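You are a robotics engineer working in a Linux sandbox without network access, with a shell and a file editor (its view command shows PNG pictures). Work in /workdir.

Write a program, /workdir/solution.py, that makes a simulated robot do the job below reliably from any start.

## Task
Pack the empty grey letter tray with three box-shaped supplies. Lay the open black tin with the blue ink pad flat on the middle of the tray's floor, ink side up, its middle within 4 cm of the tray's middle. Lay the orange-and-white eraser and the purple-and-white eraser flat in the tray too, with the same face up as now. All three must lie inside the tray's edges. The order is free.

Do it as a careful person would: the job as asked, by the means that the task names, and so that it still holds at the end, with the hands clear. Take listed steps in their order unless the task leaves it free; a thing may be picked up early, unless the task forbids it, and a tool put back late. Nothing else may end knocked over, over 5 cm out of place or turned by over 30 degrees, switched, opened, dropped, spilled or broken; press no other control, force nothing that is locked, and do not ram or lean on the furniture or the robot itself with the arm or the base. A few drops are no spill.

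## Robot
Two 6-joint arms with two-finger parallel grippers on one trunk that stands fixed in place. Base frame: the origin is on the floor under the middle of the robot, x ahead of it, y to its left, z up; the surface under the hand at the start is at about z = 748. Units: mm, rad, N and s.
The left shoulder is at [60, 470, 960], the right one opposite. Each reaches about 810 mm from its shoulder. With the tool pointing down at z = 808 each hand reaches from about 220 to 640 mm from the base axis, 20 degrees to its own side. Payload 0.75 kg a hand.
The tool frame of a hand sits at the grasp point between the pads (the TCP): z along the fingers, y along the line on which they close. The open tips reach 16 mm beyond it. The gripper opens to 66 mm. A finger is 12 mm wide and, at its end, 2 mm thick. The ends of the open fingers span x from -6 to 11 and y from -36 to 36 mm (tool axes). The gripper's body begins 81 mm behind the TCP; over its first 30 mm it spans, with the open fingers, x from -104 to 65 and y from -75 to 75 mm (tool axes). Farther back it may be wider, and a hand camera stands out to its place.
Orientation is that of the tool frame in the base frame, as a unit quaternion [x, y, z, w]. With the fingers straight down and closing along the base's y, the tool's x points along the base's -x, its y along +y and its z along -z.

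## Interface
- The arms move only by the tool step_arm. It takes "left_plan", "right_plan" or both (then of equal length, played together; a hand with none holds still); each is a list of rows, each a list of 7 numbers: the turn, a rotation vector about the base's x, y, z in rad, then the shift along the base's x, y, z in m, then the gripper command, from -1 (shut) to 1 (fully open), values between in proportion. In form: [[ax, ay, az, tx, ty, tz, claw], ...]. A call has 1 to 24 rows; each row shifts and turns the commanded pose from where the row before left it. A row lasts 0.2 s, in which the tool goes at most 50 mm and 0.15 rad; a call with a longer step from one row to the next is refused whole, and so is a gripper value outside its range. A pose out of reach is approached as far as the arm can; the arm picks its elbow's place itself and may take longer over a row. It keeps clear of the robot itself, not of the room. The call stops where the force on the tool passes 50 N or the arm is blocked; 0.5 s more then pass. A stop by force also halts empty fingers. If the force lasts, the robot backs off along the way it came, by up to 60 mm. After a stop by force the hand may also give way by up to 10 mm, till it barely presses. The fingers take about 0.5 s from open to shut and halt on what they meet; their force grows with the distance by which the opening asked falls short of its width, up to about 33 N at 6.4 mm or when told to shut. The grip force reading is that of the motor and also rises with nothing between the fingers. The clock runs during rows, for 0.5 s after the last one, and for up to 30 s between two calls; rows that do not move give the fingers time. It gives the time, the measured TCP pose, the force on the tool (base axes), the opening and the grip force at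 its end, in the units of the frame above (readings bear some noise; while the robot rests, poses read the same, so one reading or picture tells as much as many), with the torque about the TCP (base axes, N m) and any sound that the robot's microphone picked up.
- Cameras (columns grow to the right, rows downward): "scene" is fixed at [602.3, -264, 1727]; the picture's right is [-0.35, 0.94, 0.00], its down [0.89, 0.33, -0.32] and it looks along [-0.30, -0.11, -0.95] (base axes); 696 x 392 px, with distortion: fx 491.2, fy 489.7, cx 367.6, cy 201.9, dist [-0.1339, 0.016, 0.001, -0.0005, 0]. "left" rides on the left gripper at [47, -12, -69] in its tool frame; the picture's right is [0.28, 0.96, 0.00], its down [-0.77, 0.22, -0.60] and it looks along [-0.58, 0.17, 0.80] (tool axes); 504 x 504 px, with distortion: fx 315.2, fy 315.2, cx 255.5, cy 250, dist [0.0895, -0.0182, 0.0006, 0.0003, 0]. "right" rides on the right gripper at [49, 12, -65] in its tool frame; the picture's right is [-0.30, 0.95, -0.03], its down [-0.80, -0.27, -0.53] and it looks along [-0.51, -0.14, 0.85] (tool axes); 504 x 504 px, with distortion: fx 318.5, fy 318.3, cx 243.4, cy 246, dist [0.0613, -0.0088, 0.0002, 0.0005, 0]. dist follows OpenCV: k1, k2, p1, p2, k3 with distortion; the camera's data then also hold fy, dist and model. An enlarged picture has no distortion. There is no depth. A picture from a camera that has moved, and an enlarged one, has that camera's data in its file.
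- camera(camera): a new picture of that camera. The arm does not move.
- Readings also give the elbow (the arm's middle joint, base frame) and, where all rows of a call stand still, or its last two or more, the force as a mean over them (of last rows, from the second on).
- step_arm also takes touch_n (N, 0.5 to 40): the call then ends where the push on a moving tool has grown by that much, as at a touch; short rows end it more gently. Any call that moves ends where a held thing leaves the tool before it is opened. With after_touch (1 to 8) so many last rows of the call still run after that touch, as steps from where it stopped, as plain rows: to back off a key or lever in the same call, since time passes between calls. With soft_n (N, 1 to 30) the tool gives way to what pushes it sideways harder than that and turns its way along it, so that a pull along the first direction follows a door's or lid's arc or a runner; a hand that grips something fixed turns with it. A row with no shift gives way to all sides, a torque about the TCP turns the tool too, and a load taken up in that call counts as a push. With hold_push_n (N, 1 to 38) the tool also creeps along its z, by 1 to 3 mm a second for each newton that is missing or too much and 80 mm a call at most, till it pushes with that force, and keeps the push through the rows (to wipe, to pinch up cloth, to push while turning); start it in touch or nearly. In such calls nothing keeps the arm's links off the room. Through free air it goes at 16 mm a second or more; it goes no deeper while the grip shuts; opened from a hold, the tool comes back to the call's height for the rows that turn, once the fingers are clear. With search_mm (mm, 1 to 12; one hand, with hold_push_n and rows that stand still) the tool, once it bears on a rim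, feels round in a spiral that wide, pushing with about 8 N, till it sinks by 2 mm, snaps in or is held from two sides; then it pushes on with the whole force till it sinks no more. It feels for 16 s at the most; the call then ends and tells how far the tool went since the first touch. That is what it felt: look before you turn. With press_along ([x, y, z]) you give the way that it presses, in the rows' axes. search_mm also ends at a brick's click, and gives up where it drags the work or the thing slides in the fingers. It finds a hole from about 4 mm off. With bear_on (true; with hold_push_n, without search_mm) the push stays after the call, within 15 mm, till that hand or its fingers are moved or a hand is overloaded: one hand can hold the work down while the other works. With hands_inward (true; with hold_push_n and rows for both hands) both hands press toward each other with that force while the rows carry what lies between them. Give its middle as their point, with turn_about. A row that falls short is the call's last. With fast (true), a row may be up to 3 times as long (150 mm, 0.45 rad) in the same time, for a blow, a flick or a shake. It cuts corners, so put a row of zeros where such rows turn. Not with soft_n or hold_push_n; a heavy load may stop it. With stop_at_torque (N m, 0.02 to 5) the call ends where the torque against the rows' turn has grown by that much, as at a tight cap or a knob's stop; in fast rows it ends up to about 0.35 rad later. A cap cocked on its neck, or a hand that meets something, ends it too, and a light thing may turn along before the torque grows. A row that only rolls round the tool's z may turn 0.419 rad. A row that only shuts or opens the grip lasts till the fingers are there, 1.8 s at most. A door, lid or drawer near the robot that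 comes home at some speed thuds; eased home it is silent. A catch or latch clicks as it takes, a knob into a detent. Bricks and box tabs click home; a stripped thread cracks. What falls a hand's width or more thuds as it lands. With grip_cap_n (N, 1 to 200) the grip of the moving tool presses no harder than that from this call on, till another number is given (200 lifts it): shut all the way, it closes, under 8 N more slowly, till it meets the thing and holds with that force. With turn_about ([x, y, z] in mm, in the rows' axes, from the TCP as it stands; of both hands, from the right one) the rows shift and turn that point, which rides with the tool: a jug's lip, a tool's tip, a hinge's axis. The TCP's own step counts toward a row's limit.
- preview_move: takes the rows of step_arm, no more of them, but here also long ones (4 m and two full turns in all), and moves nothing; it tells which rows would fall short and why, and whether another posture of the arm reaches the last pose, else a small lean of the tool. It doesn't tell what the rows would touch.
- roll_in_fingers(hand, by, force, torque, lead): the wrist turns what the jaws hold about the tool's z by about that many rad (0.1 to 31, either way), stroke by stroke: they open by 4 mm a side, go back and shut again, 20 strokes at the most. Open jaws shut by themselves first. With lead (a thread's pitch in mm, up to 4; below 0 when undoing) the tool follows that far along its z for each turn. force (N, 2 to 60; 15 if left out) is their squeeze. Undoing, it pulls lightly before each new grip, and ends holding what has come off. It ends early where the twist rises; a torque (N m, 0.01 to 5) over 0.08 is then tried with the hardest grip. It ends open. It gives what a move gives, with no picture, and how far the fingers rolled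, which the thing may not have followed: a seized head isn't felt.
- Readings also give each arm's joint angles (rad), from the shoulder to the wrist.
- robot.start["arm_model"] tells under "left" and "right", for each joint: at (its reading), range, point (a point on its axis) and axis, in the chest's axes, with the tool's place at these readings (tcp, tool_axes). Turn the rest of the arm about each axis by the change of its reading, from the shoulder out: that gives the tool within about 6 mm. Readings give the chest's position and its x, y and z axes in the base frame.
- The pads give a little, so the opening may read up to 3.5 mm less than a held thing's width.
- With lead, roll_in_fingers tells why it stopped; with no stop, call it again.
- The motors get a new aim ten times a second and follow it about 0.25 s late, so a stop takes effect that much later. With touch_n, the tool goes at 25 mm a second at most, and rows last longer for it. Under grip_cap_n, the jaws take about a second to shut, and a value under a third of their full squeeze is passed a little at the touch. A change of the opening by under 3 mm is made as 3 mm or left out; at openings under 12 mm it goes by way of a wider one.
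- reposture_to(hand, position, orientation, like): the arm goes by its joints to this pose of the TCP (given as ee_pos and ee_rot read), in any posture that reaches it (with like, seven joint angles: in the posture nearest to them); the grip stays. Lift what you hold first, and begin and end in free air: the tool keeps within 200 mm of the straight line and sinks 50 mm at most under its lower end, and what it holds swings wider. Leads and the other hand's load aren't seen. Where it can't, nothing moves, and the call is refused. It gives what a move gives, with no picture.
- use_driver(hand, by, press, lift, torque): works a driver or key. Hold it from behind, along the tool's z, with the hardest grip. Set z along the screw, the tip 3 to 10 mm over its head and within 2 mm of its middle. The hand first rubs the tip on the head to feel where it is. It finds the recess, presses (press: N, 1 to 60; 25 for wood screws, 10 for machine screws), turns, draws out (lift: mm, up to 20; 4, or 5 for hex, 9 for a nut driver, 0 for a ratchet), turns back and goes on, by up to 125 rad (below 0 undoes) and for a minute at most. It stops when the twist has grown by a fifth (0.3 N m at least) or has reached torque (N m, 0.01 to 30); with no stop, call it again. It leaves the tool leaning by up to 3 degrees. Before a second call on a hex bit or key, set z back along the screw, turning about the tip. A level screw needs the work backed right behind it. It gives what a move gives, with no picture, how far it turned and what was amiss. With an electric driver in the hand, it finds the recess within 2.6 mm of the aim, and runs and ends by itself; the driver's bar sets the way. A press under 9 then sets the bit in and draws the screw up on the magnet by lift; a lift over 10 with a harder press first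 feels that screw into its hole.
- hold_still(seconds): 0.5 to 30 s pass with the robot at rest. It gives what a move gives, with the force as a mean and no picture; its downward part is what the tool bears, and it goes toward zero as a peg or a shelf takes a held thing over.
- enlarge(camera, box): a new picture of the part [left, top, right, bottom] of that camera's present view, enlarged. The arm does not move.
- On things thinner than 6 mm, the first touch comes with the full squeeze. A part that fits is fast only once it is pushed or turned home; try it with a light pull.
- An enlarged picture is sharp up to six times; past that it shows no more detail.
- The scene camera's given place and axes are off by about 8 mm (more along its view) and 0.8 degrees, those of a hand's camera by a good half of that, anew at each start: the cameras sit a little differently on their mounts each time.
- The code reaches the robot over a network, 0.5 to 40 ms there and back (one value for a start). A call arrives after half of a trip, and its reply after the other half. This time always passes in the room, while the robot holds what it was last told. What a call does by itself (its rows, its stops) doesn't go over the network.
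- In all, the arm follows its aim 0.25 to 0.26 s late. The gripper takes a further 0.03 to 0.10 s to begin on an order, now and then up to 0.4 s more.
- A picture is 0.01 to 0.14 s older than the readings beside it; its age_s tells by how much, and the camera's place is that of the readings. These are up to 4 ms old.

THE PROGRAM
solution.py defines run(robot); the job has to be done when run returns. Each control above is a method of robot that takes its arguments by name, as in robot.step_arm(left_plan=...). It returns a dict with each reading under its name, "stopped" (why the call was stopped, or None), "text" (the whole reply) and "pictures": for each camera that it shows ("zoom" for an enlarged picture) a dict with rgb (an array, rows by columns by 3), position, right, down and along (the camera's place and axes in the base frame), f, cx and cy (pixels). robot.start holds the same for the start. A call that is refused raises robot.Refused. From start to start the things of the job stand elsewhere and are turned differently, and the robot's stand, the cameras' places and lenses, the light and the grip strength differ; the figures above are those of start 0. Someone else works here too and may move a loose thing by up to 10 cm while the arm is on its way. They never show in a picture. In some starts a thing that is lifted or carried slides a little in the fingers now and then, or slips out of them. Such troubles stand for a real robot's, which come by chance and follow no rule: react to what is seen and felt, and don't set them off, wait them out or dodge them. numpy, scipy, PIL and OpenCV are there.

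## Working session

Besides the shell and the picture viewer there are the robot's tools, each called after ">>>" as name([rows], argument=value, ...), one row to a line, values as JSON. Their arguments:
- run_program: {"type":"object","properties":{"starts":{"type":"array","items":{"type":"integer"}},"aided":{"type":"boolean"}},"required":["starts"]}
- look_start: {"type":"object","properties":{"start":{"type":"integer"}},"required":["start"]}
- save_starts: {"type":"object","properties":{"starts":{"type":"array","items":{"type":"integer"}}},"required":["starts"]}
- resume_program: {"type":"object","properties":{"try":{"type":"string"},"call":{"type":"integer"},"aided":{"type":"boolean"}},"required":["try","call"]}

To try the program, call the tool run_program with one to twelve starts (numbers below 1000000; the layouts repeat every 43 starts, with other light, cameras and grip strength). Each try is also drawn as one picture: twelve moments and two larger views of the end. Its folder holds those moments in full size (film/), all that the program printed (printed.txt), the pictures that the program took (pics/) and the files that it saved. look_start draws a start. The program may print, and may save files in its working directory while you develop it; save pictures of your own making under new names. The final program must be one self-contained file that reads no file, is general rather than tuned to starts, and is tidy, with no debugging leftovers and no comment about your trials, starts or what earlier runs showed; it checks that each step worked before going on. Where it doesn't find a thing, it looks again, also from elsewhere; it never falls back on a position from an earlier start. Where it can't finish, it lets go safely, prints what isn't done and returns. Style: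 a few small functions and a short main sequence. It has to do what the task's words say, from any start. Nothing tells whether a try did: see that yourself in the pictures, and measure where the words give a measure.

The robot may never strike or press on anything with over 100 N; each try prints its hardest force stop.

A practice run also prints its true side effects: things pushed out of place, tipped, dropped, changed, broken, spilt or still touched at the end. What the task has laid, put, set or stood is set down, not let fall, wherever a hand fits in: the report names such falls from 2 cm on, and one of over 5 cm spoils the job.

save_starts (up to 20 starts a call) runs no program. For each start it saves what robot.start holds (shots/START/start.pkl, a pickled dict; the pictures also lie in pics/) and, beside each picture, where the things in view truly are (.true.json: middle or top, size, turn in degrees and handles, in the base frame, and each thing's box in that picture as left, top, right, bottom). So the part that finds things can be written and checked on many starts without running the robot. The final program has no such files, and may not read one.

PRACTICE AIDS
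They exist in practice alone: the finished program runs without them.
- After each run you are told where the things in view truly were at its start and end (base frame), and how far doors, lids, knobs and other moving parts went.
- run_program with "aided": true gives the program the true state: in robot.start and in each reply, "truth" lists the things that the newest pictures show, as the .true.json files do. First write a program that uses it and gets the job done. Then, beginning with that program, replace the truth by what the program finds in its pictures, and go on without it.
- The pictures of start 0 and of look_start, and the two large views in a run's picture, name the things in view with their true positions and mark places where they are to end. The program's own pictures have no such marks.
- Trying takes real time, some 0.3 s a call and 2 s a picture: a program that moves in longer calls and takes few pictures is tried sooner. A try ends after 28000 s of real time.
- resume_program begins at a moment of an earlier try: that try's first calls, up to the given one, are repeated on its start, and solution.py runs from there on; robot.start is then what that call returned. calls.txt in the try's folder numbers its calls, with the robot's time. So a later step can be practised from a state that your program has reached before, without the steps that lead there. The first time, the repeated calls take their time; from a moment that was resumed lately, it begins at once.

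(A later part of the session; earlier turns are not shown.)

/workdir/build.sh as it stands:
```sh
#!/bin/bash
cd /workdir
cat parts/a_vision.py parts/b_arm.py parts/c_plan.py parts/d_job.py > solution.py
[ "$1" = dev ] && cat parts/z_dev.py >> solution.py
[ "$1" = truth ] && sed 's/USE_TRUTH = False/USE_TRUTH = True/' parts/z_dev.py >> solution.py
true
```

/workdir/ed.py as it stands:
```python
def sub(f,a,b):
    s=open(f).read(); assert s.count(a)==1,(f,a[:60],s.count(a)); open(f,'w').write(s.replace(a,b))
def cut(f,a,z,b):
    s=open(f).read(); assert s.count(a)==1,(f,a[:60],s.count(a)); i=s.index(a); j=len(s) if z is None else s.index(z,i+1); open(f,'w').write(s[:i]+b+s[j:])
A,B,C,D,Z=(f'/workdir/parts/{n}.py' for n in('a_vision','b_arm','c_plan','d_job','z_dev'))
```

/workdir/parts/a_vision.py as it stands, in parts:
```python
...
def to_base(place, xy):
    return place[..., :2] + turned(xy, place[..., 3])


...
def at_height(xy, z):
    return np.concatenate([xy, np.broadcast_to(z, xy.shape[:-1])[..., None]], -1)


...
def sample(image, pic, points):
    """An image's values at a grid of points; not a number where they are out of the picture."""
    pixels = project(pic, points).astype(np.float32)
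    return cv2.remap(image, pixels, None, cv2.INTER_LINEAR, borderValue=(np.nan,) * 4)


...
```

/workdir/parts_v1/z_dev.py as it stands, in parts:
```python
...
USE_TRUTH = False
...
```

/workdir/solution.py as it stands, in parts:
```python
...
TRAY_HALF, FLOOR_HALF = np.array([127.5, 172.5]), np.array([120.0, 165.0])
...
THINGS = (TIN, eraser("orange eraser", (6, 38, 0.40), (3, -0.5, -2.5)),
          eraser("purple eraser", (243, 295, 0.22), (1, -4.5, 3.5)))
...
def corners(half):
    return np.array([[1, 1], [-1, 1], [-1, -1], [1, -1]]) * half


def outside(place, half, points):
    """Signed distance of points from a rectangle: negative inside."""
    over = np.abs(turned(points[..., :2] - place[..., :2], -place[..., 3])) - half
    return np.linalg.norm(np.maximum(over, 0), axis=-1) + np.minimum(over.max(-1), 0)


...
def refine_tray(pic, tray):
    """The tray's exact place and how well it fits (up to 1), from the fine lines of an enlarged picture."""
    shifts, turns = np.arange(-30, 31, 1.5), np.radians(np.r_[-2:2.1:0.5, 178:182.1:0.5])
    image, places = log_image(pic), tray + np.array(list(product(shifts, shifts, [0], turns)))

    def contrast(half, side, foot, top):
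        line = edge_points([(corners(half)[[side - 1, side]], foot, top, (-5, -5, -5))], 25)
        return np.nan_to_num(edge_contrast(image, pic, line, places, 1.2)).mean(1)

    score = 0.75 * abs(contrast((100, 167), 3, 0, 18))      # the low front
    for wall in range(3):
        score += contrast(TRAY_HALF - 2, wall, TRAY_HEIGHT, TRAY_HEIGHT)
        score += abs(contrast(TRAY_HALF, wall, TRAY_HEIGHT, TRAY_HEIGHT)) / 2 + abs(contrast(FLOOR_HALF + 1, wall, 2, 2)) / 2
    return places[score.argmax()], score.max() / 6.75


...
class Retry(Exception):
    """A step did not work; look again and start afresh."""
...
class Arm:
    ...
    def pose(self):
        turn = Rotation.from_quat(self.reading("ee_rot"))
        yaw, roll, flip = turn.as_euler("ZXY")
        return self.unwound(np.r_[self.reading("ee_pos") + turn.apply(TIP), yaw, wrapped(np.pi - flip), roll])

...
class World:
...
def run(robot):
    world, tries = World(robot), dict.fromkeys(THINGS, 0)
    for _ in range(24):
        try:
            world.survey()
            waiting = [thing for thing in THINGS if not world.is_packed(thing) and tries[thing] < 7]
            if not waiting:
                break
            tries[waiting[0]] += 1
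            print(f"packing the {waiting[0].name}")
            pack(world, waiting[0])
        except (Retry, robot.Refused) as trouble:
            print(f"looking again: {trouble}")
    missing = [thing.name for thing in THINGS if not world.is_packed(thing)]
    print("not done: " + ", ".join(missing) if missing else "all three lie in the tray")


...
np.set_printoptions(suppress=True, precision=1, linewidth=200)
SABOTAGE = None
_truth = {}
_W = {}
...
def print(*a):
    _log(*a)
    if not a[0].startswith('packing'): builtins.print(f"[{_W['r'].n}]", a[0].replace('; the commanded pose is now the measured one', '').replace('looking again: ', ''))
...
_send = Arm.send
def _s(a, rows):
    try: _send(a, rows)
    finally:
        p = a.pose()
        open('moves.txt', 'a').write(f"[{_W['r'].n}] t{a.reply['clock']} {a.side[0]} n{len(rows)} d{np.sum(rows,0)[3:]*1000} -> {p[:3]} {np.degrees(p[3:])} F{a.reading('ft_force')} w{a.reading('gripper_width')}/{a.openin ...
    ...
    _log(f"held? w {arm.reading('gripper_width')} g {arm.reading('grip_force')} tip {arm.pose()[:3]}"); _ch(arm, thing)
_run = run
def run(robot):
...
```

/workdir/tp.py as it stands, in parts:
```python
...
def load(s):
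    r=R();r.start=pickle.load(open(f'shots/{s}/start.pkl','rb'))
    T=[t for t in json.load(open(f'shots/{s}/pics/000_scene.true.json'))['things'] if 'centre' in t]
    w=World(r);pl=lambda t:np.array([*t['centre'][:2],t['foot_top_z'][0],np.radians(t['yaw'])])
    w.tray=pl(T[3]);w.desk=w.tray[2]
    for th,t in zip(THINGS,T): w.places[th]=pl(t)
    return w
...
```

>>> run_program(starts=[3,9,12,11,14,15,16,17,18,19,44,130], aided=true)

```text
start 3: the program ran to its end; ended at 191 s after 176 calls; force stops 0; side effects: none; picture: runs/016_start3/film.png
truly, at the start (base frame, mm): ink pad middle [342.0, -355.0, 766.0], turned 74.0 degrees; out tray top [526.0, -56.0, 762.0], turned 91.0 degrees; eraser middle [366.0, 160.0, 764.0], turned 24.0 degrees; eraser middle [661.0, -286.0, 764.0], turned 96.0 degrees; out tray middle [526.0, -56.0, 791.0], turned 91.0 degrees
truly, at the end (base frame, mm): ink pad middle [516.0, -58.0, 770.0], turned -176.0 degrees; out tray top [527.0, -55.0, 762.0], turned 91.0 degrees; eraser middle [415.0, -40.0, 768.0], turned 90.0 degrees; eraser middle [419.0, -124.0, 768.0], turned 92.0 degrees; computer mouse middle [445.0, -980.0, 777.0], turned -91.0 degrees
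[67] it is not where it was expected
[175] all three lie in the tray
END off 11 [(42, 0, 4), (42, 0, 4), (22, 0, 4)] (wall gap, tilt, height)

start 9: the program ran to its end; ended at 188 s after 179 calls; force stops 0; side effects: none; picture: runs/016_start9/film.png
truly, at the start (base frame, mm): ink pad middle [438.0, -248.0, 754.0], turned -54.0 degrees; out tray top [521.0, 50.0, 750.0], turned -102.0 degrees; eraser middle [389.0, 270.0, 752.0], turned 95.0 degrees; eraser middle [612.0, -151.0, 752.0], turned 66.0 degrees; out tray middle [521.0, 50.0, 779.0], turned -102.0 degrees
truly, at the end (base frame, mm): ink pad middle [517.0, 35.0, 758.0], turned 166.0 degrees; out tray top [521.0, 50.0, 750.0], turned -102.0 degrees; eraser middle [419.0, 122.0, 756.0], turned 83.0 degrees; eraser middle [401.0, 7.0, 756.0], turned 75.0 degrees; computer mouse middle [586.0, -796.0, 765.0], turned -129.0 degrees
[12] it is not where it was expected
[178] all three lie in the tray
END off 16 [(31, 0, 4), (37, 0, 4), (21, 0, 4)] (wall gap, tilt, height)

start 12: the program ran to its end; ended at 187 s after 193 calls; force stops 0; side effects: none; picture: runs/016_start12/film.png
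truly, at the start (base frame, mm): ink pad middle [602.0, -191.0, 757.0], turned -88.0 degrees; out tray top [424.0, 92.0, 753.0], turned -99.0 degrees; eraser middle [550.0, -88.0, 755.0], turned 180.0 degrees; eraser middle [420.0, 258.0, 755.0], turned 172.0 degrees; out tray middle [424.0, 92.0, 782.0], turned -99.0 degrees; computer mouse middle [640.0, -829.0, 768.0], turned -80.0 degrees
truly, at the end (base frame, mm): ink pad middle [433.0, 75.0, 761.0], turned -14.0 degrees; out tray top [424.0, 92.0, 753.0], turned -99.0 degrees; eraser middle [309.0, 88.0, 759.0], turned -86.0 degrees; eraser middle [331.0, 170.0, 759.0], turned 173.0 degrees
[30] it is not under the hand
[192] all three lie in the tray
END off 19 [(28, 0, 4), (34, 0, 4), (30, 0, 4)] (wall gap, tilt, height)

start 11: the program ran to its end; ended at 187 s after 193 calls; force stops 0; side effects: none; picture: runs/016_start11/film.png
truly, at the start (base frame, mm): ink pad middle [486.0, -450.0, 757.0], turned 99.0 degrees; out tray top [429.0, -70.0, 753.0], turned -77.0 degrees; eraser middle [698.0, -229.0, 755.0], turned 41.0 degrees; eraser middle [225.0, 164.0, 755.0], turned -122.0 degrees; out tray middle [429.0, -70.0, 781.0], turned -77.0 degrees
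truly, at the end (base frame, mm): ink pad middle [431.0, -70.0, 761.0], turned 128.0 degrees; out tray top [429.0, -70.0, 753.0], turned -77.0 degrees; eraser middle [514.0, 22.0, 759.0], turned 39.0 degrees; eraser middle [313.0, -49.0, 759.0], turned -94.0 degrees; report page middle [659.0, 653.0, 750.0], its own corners [[513.0, 761.0, 750.0], [509.0, 551.0, 751.0], [806.0, 544.0, 750.0], [810.0, 754.0, 751.0]], 100% lying open
truly, parts that move: window monitor input button slides from 0 (shut) to 2 (open) mm: -0 at the start, -0 to -0 on the way, -0 at the end; window monitor screen turns from 0 (shut) to 15 (open) degrees: 9 at the start, 9 to 9 on the way, 9 at the end; window monitor minus button slides from 0 (shut) to 2 (open) mm: -0 at the start, -0 to -0 on the way, -0 at the end
[17] it is not where it was expected
[192] all three lie in the tray
END off 2 [(39, 0, 4), (26, 0, 4), (37, 0, 4)] (wall gap, tilt, height)

start 14: the program ran to its end; ended at 152 s after 155 calls; force stops 0; side effects: none; picture: runs/016_start14/film.png
truly, at the start (base frame, mm): ink pad middle [573.0, -324.0, 760.0], turned -60.0 degrees; out tray top [385.0, -20.0, 756.0], turned -2.0 degrees; eraser middle [482.0, 253.0, 758.0], turned -25.0 degrees; eraser middle [643.0, -88.0, 758.0], turned -30.0 degrees; out tray middle [385.0, -20.0, 784.0], turned -2.0 degrees
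truly, at the end (base frame, mm): ink pad middle [383.0, -19.0, 764.0], turned -31.0 degrees; out tray top [386.0, -21.0, 756.0], turned -2.0 degrees; eraser middle [448.0, 79.0, 762.0], turned -5.0 degrees; eraser middle [453.0, -137.0, 762.0], turned -57.0 degrees; computer mouse middle [542.0, -899.0, 771.0], turned -85.0 degrees
truly, parts that move: window monitor minus button slides from 0 (shut) to 2 (open) mm: -0 at the start, -0 to -0 on the way, -0 at the end; window monitor plus button slides from 0 (shut) to 2 (open) mm: -0 at the start, -0 to -0 on the way, -0 at the end; window monitor input button slides from 0 (shut) to 2 (open) mm: -0 at the start, -0 to -0 on the way, -0 at the end; window monitor power button slides from 0 (shut) to 2 (open) mm: -0 at the start, -0 to -0 on the way, -0 at the end; window monitor screen turns from 0 (shut) to 15 (open) degrees: 9 at the start, 9 to 9 on the way, 9 at the end
[154] all three lie in the tray
END off 4 [(34, 0, 4), (30, 0, 4), (20, 0, 4)] (wall gap, tilt, height)

start 15: the program ran to its end; ended at 179 s after 172 calls; force stops 0; side effects: none; picture: runs/016_start15/film.png
truly, at the start (base frame, mm): ink pad middle [487.0, -245.0, 762.0], turned -114.0 degrees; out tray top [382.0, -27.0, 758.0], turned -79.0 degrees; eraser middle [495.0, 241.0, 760.0], turned -88.0 degrees; eraser middle [646.0, -231.0, 760.0], turned -62.0 degrees; out tray middle [382.0, -27.0, 786.0], turned -79.0 degrees
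truly, at the end (base frame, mm): ink pad middle [370.0, -35.0, 766.0], turned -53.0 degrees; out tray top [382.0, -27.0, 758.0], turned -79.0 degrees; eraser middle [264.0, 11.0, 764.0], turned 12.0 degrees; eraser middle [466.0, 38.0, 764.0], turned 36.0 degrees; report page middle [623.0, 735.0, 755.0], its own corners [[469.0, 830.0, 755.0], [482.0, 621.0, 755.0], [778.0, 639.0, 754.0], [765.0, 849.0, 755.0]], 100% lying open; report page middle [627.0, 737.0, 755.0], its own corners [[474.0, 835.0, 755.0], [483.0, 625.0, 755.0], [779.0, 638.0, 755.0], [771.0, 848.0, 755.0]], 100% lying open; report page middle [630.0, 734.0, 755.0], its own corners [[477.0, 832.0, 755.0], [487.0, 622.0, 756.0], [783.0, 636.0, 755.0], [774.0, 846.0, 756.0]], 100% lying open; computer mouse middle [602.0, -848.0, 773.0], turned -77.0 degrees
[12] it is not where it was expected
[171] all three lie in the tray
END off 14 [(33, 0, 4), (25, 0, 4), (37, 0, 4)] (wall gap, tilt, height)

start 16: the program ran to its end; ended at 186 s after 180 calls; force stops 0; side effects: none; picture: runs/016_start16/film.png
truly, at the start (base frame, mm): ink pad middle [317.0, -318.0, 757.0], turned 66.0 degrees; out tray top [384.0, 33.0, 753.0], turned -175.0 degrees; eraser middle [303.0, 269.0, 755.0], turned -113.0 degrees; eraser middle [487.0, -304.0, 755.0], turned 68.0 degrees; out tray middle [384.0, 33.0, 781.0], turned -175.0 degrees
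truly, at the end (base frame, mm): ink pad middle [387.0, 23.0, 761.0], turned -147.0 degrees; out tray top [383.0, 32.0, 753.0], turned -175.0 degrees; eraser middle [309.0, 135.0, 759.0], turned 7.0 degrees; eraser middle [328.0, -82.0, 759.0], turned 92.0 degrees; computer mouse middle [501.0, -900.0, 768.0], turned -113.0 degrees; keyboard middle [656.0, -615.0, 762.0], turned -128.0 degrees
[179] all three lie in the tray
END off 10 [(36, 0, 4), (23, 0, 4), (24, 0, 4)] (wall gap, tilt, height)

start 17: the program ran to its end; ended at 207 s after 201 calls; force stops 0; side effects: none; picture: runs/016_start17/film.png
truly, at the start (base frame, mm): ink pad middle [399.0, -326.0, 757.0], turned 170.0 degrees; out tray top [469.0, -68.0, 753.0], turned -91.0 degrees; eraser middle [320.0, 213.0, 755.0], turned 145.0 degrees; eraser middle [557.0, -280.0, 755.0], turned -16.0 degrees; out tray middle [469.0, -68.0, 782.0], turned -91.0 degrees
truly, at the end (base frame, mm): ink pad middle [461.0, -70.0, 761.0], turned -178.0 degrees; out tray top [469.0, -68.0, 753.0], turned -91.0 degrees; eraser middle [362.0, -5.0, 759.0], turned -93.0 degrees; eraser middle [356.0, -137.0, 759.0], turned -89.0 degrees; computer mouse middle [378.0, -986.0, 768.0], turned -92.0 degrees
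[33] stopped in row 6 (right hand): the held thing left the tool
[200] all three lie in the tray
END off 8 [(43, 0, 4), (28, 0, 4), (18, 0, 4)] (wall gap, tilt, height)

start 18: the program ran to its end; ended at 212 s after 189 calls; force stops 0; side effects: none; picture: runs/016_start18/film.png
truly, at the start (base frame, mm): ink pad middle [286.0, -352.0, 761.0], turned 167.0 degrees; out tray top [534.0, -90.0, 757.0], turned 67.0 degrees; eraser middle [398.0, -376.0, 759.0], turned -45.0 degrees; eraser middle [360.0, 206.0, 759.0], turned -65.0 degrees; out tray middle [534.0, -90.0, 786.0], turned 67.0 degrees
truly, at the end (base frame, mm): ink pad middle [532.0, -117.0, 765.0], turned 34.0 degrees; out tray top [534.0, -89.0, 757.0], turned 67.0 degrees; eraser middle [413.0, -123.0, 763.0], turned 69.0 degrees; eraser middle [450.0, 7.0, 763.0], turned -25.0 degrees; computer mouse middle [433.0, -982.0, 772.0], turned -99.0 degrees; keyboard middle [666.0, -720.0, 766.0], turned -105.0 degrees
[188] all three lie in the tray
END off 27 [(9, 0, 4), (11, 0, 4), (18, 0, 4)] (wall gap, tilt, height)

start 19: the program ran to its end; ended at 203 s after 198 calls; force stops 0; side effects: none; picture: runs/016_start19/film.png
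truly, at the start (base frame, mm): ink pad middle [383.0, -285.0, 761.0], turned -18.0 degrees; out tray top [396.0, 97.0, 757.0], turned -92.0 degrees; eraser middle [519.0, -218.0, 759.0], turned -52.0 degrees; eraser middle [295.0, 274.0, 759.0], turned 168.0 degrees; out tray middle [396.0, 97.0, 785.0], turned -92.0 degrees
truly, at the end (base frame, mm): ink pad middle [403.0, 83.0, 765.0], turned 174.0 degrees; out tray top [396.0, 97.0, 757.0], turned -92.0 degrees; eraser middle [287.0, 69.0, 763.0], turned -95.0 degrees; eraser middle [282.0, 161.0, 763.0], turned -179.0 degrees; computer mouse middle [480.0, -870.0, 772.0], turned -68.0 degrees
[17] it is not where it was expected
[27] it is not where it was expected
[197] all three lie in the tray
END off 16 [(31, 0, 4), (44, 0, 4), (17, 0, 4)] (wall gap, tilt, height)

start 44: the program ran to its end; ended at 169 s after 169 calls; force stops 0; side effects: none; picture: runs/016_start44/film.png
truly, at the start (base frame, mm): ink pad middle [412.0, -399.0, 758.0], turned -143.0 degrees; out tray top [366.0, -71.0, 754.0], turned 1.0 degrees; eraser middle [591.0, -344.0, 756.0], turned 174.0 degrees; eraser middle [490.0, 167.0, 756.0], turned -34.0 degrees; out tray middle [366.0, -71.0, 783.0], turned 1.0 degrees
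truly, at the end (base frame, mm): ink pad middle [367.0, -71.0, 762.0], turned 145.0 degrees; out tray top [366.0, -71.0, 754.0], turned 1.0 degrees; eraser middle [422.0, -169.0, 760.0], turned 128.0 degrees; eraser middle [320.0, 35.0, 760.0], turned 18.0 degrees; keyboard middle [617.0, -730.0, 763.0], turned -109.0 degrees
truly, parts that move: window monitor plus button slides from 0 (shut) to 2 (open) mm: -0 at the start, -0 to -0 on the way, -0 at the end; window monitor input button slides from 0 (shut) to 2 (open) mm: -0 at the start, -0 to -0 on the way, -0 at the end; window monitor minus button slides from 0 (shut) to 2 (open) mm: -0 at the start, -0 to -0 on the way, -0 at the end; window monitor power button slides from 0 (shut) to 2 (open) mm: -0 at the start, -0 to -0 on the way, -0 at the end
[168] all three lie in the tray
END off 1 [(32, 0, 4), (34, 0, 4), (40, 0, 4)] (wall gap, tilt, height)

start 130: the program ran to its end; ended at 186 s after 187 calls; force stops 0; side effects: none; picture: runs/016_start130/film.png
truly, at the start (base frame, mm): ink pad middle [412.0, -400.0, 758.0], turned -143.0 degrees; out tray top [366.0, -71.0, 754.0], turned 1.0 degrees; eraser middle [591.0, -344.0, 756.0], turned 174.0 degrees; eraser middle [490.0, 166.0, 756.0], turned -34.0 degrees; out tray middle [366.0, -71.0, 783.0], turned 1.0 degrees
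truly, at the end (base frame, mm): ink pad middle [376.0, -87.0, 762.0], turned 144.0 degrees; out tray top [366.0, -71.0, 754.0], turned 1.0 degrees; eraser middle [433.0, 23.0, 760.0], turned -140.0 degrees; eraser middle [338.0, 37.0, 760.0], turned 4.0 degrees; keyboard middle [616.0, -730.0, 763.0], turned -109.0 degrees
truly, parts that move: window monitor plus button slides from 0 (shut) to 2 (open) mm: -0 at the start, -0 to -0 on the way, -0 at the end; window monitor input button slides from 0 (shut) to 2 (open) mm: -0 at the start, -0 to -0 on the way, -0 at the end; window monitor minus button slides from 0 (shut) to 2 (open) mm: -0 at the start, -0 to -0 on the way, -0 at the end; window monitor power button slides from 0 (shut) to 2 (open) mm: -0 at the start, -0 to -0 on the way, -0 at the end
[13] it is not where it was expected
[186] all three lie in the tray
END off 19 [(23, 0, 4), (20, 0, 4), (44, 0, 4)] (wall gap, tilt, height)
```

```bash
cd /workdir && head -19 runs/016_start18/log.txt | cut -c1-140; grep -h "^\[[0-9]*\] tray" runs/016_*/log.txt | awk '{for(i=1;i<=NF;i++) if($i=="moved") print $(i-1), $(i+1)}' | sort -n | awk 'NR<5||NR%15==0' | tr '\n' ';'; sed -n '/^\[1[0-9]\]/,/^\[3[0-9]\]/p' runs/016_start12/log.txt | cut -c1-140
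cat > te.py <<'E'
import pickle,sys,glob,time,os
exec(''.join(open(f'parts/{n}.py').read() for n in('a_vision','b_arm')))
ims=[]
for r in sys.argv[1:]:
    fs=sorted(glob.glob(r+'/zoom_*.pkl'))
    for f in fs[1:3]+fs[-2:]:
        d=pickle.load(open(f,'rb'));p=d['p']
        g=np.stack(np.meshgrid(np.arange(-40,40,.5),np.arange(-20,20,.5)),-1)
        im=np.nan_to_num(sample(d['pic']['rgb'].astype(np.float32),d['pic'],at_height(to_base(p,g),p[2]+12)))
        ims.append((255*(im/255)**.8).astype(np.uint8))
n=8;ims+=[ims[0]*0]*(-len(ims)%n)
cv2.imwrite('/tmp/b.png',np.vstack([np.hstack(ims[i:i+n]) for i in range(0,len(ims),n)])[...,::-1])
E
python3 te.py runs/016_*; ls runs/015_start8/pics | tail -8
```

```text
[6] tray [538.5 -96.  749.    1.2] 0.70 moved 25 err [ 4.5 -6. ] -1deg dz -4 tilt 0
[7] scene ink pad [ 290.2 -348.6  749.     2.9] fit 0.90 err [4.2 3.4] -0deg dz -4 tilt 0
[8] scene orange eraser [ 400.2 -371.9  749.    -0.8] fit 0.98 err [2.2 4.1] -2deg dz -4 tilt 0
[9] scene purple eraser [369.6 203.  749.   -1.2] fit 0.98 err [ 9.6 -3. ] -2deg dz -4 tilt 0
[9] packing the ink pad
[9] PLAN ink pad right at [-54.  28.   3.] ypr [270.   0.   0.] open 40.0 target [0. 0.] 330 (0.1s)
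[12] hand ink pad [ 294.7 -360.6  742.2    3. ] fit 0.91 err [ 8.7 -8.6] 4deg dz -11 tilt 0
[15] hand ink pad [ 290.2 -356.8  743.5    3.1] fit 0.80 err [ 4.2 -4.8] 8deg dz -10 tilt 0
[26] touch 2.4 at [ 342.  -389.5  754.4] off [ 0.3 -0.4] lag 10.9 F [-1.4 -1.4 18.4]
[27] hand ink pad [ 284.2 -350.8  745.9    3. ] fit 0.89 err [-1.8  1.2] 5deg dz -7 tilt 0
[32] held? w 2.3 g 31.9 tip [ 337.4 -389.8  755.9]
[34] held? w 2.0 g 32.3 tip [ 336.3 -389.9  852.9]
[36] held? w 2.0 g 32.4 tip [ 475.7 -116.4  858.6]
[38] tray [ 538.5 -104.   751.4    1.2] 0.61 moved 2 err [  4.5 -14. ] -1deg dz -2 tilt 0
[50] touch 0.2 at [ 479.2 -111.8  758.6] off [1.1 1.2] lag 12.7 F [ 0.2 -0.5 15.4]
[50] held? w 2.0 g 31.8 tip [ 479.2 -111.8  758.6]
[67] tray [ 538.5 -103.5  751.4    1.2] 0.74 moved 25 err [  4.5 -13.5] -1deg dz -2 tilt 0
[68] scene ink pad [ 534.4 -125.8  755.4    0.6] fit 0.89 err [ 2.4 -8.8] -1deg dz -2 tilt 0
[69] scene orange eraser [ 400.2 -379.7  751.4   -0.8] fit 0.98 err [ 2.2 -3.7] -1deg dz -2 tilt 0
0.54 7;0.57 7;0.58 3;0.58 8;0.66 9;0.72 7;0.77 3;0.80 10;0.86 2;0.95 3;[12] hand ink pad [ 605.5 -193.6  752.5   -1.5] fit 0.90 err [ 3.5 -2.6] 2deg dz 3 tilt 0
[15] hand ink pad [ 604.  -195.8  751.2   -1.5] fit 0.95 err [7.  2.2] 2deg dz 2 tilt 0
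[25] touch -2.1 at [ 628.1 -140.   753.1] off [ 0.1 -0. ] lag 3.9 F [-20.2 -14.   13.4]
[26] hand ink pad [ 637.7 -216.1  751.4   -1.5] fit 0.49 err [72.7 26.9] 4deg dz 2 tilt 0
[29] hand ink pad [ 576.2 -226.5  746.9   -1.5] fit 0.32 err [11.2 16.5] 5deg dz -2 tilt 0
[30] looking again: it is not under the hand
259_zoom.json
259_zoom.png
260_zoom.json
260_zoom.png
261_zoom.json
261_zoom.png
262_scene.json
262_scene.png
```

View /tmp/b.png

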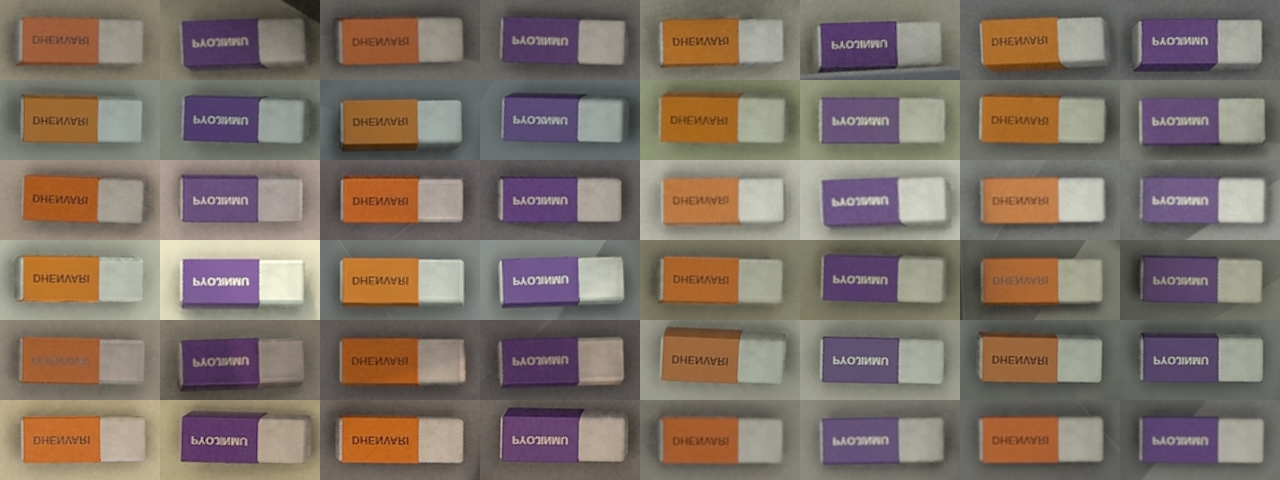

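```bash
cd /workdir && python3 - <<'E'
from ed import *
sub(A,'np.arange(-30, 31, 1.5)','np.arange(-39, 40, 1.5)')
sub(Z,'SABOTAGE = None','SABOTAGE = False')
sub(Z,'''    try: _send(a, rows)
''','''    try:
        shift = np.sum(rows, 0)[3:] * 1000
        if SABOTAGE and a.opening == 0 and np.hypot(*shift[:2]) > 60 and _W['name'] not in _W.setdefault('dropped', set()):
            _W['dropped'].add(_W['name'])
            rng = np.random.default_rng(int(abs(shift[0]) * 1000))
            k = max(1, int(round(len(rows) * (rng.uniform(.3, .7) if _W['name'] == 'ink pad' else rng.uniform(.45, 1)))))
            plan = [[*map(float, r), -1.0] for r in rows[:k]] + [[*map(float, r), -.5 if _W['name'] == 'ink pad' else 0.] for r in np.vstack([rows[k:], np.zeros((1, 6))])[:1]]
            a.reply = a.robot.step_arm(**{f"{a.side}_plan": plan})
            _send(a, np.zeros((1, 6))); a.aim = a.pose(); _W['report'] = _W['name']
            raise Retry('fake drop')
        _send(a, rows)
''')
sub(Z,'_run = run','''_sv = World.survey
def _sv2(w):
    _sv(w); name = _W.pop('report', None)
    if name:
        t = _truth[name]; th = [x for x in THINGS if x.name == name][0]; tray = _pl(_truth['out tray'])
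        builtins.print('  ->', name[:6], 'tilt', t['tilt'], 'gap', round(-outside(tray, FLOOR_HALF, to_base(_pl(t), corners(th.half))).max()), 'h', round(t['foot_top_z'][0] - tray[2]))
World.survey = _sv2
_pl = lambda t: np.array([*t['centre'][:2], t['foot_top_z'][0], np.radians(t['yaw'])])
_run = run''')
sub('build.sh','''[ "$1" = truth ] && sed 's/USE_TRUTH = False/USE_TRUTH = True/\'''','''[ "$1" = drop ] && sed 's/SABOTAGE = False/SABOTAGE = True/\'''')
E
./build.sh drop; sed -i 's/tries\[thing\] < 7/tries[thing] < 4/' solution.py
```

```text
(no output)
```

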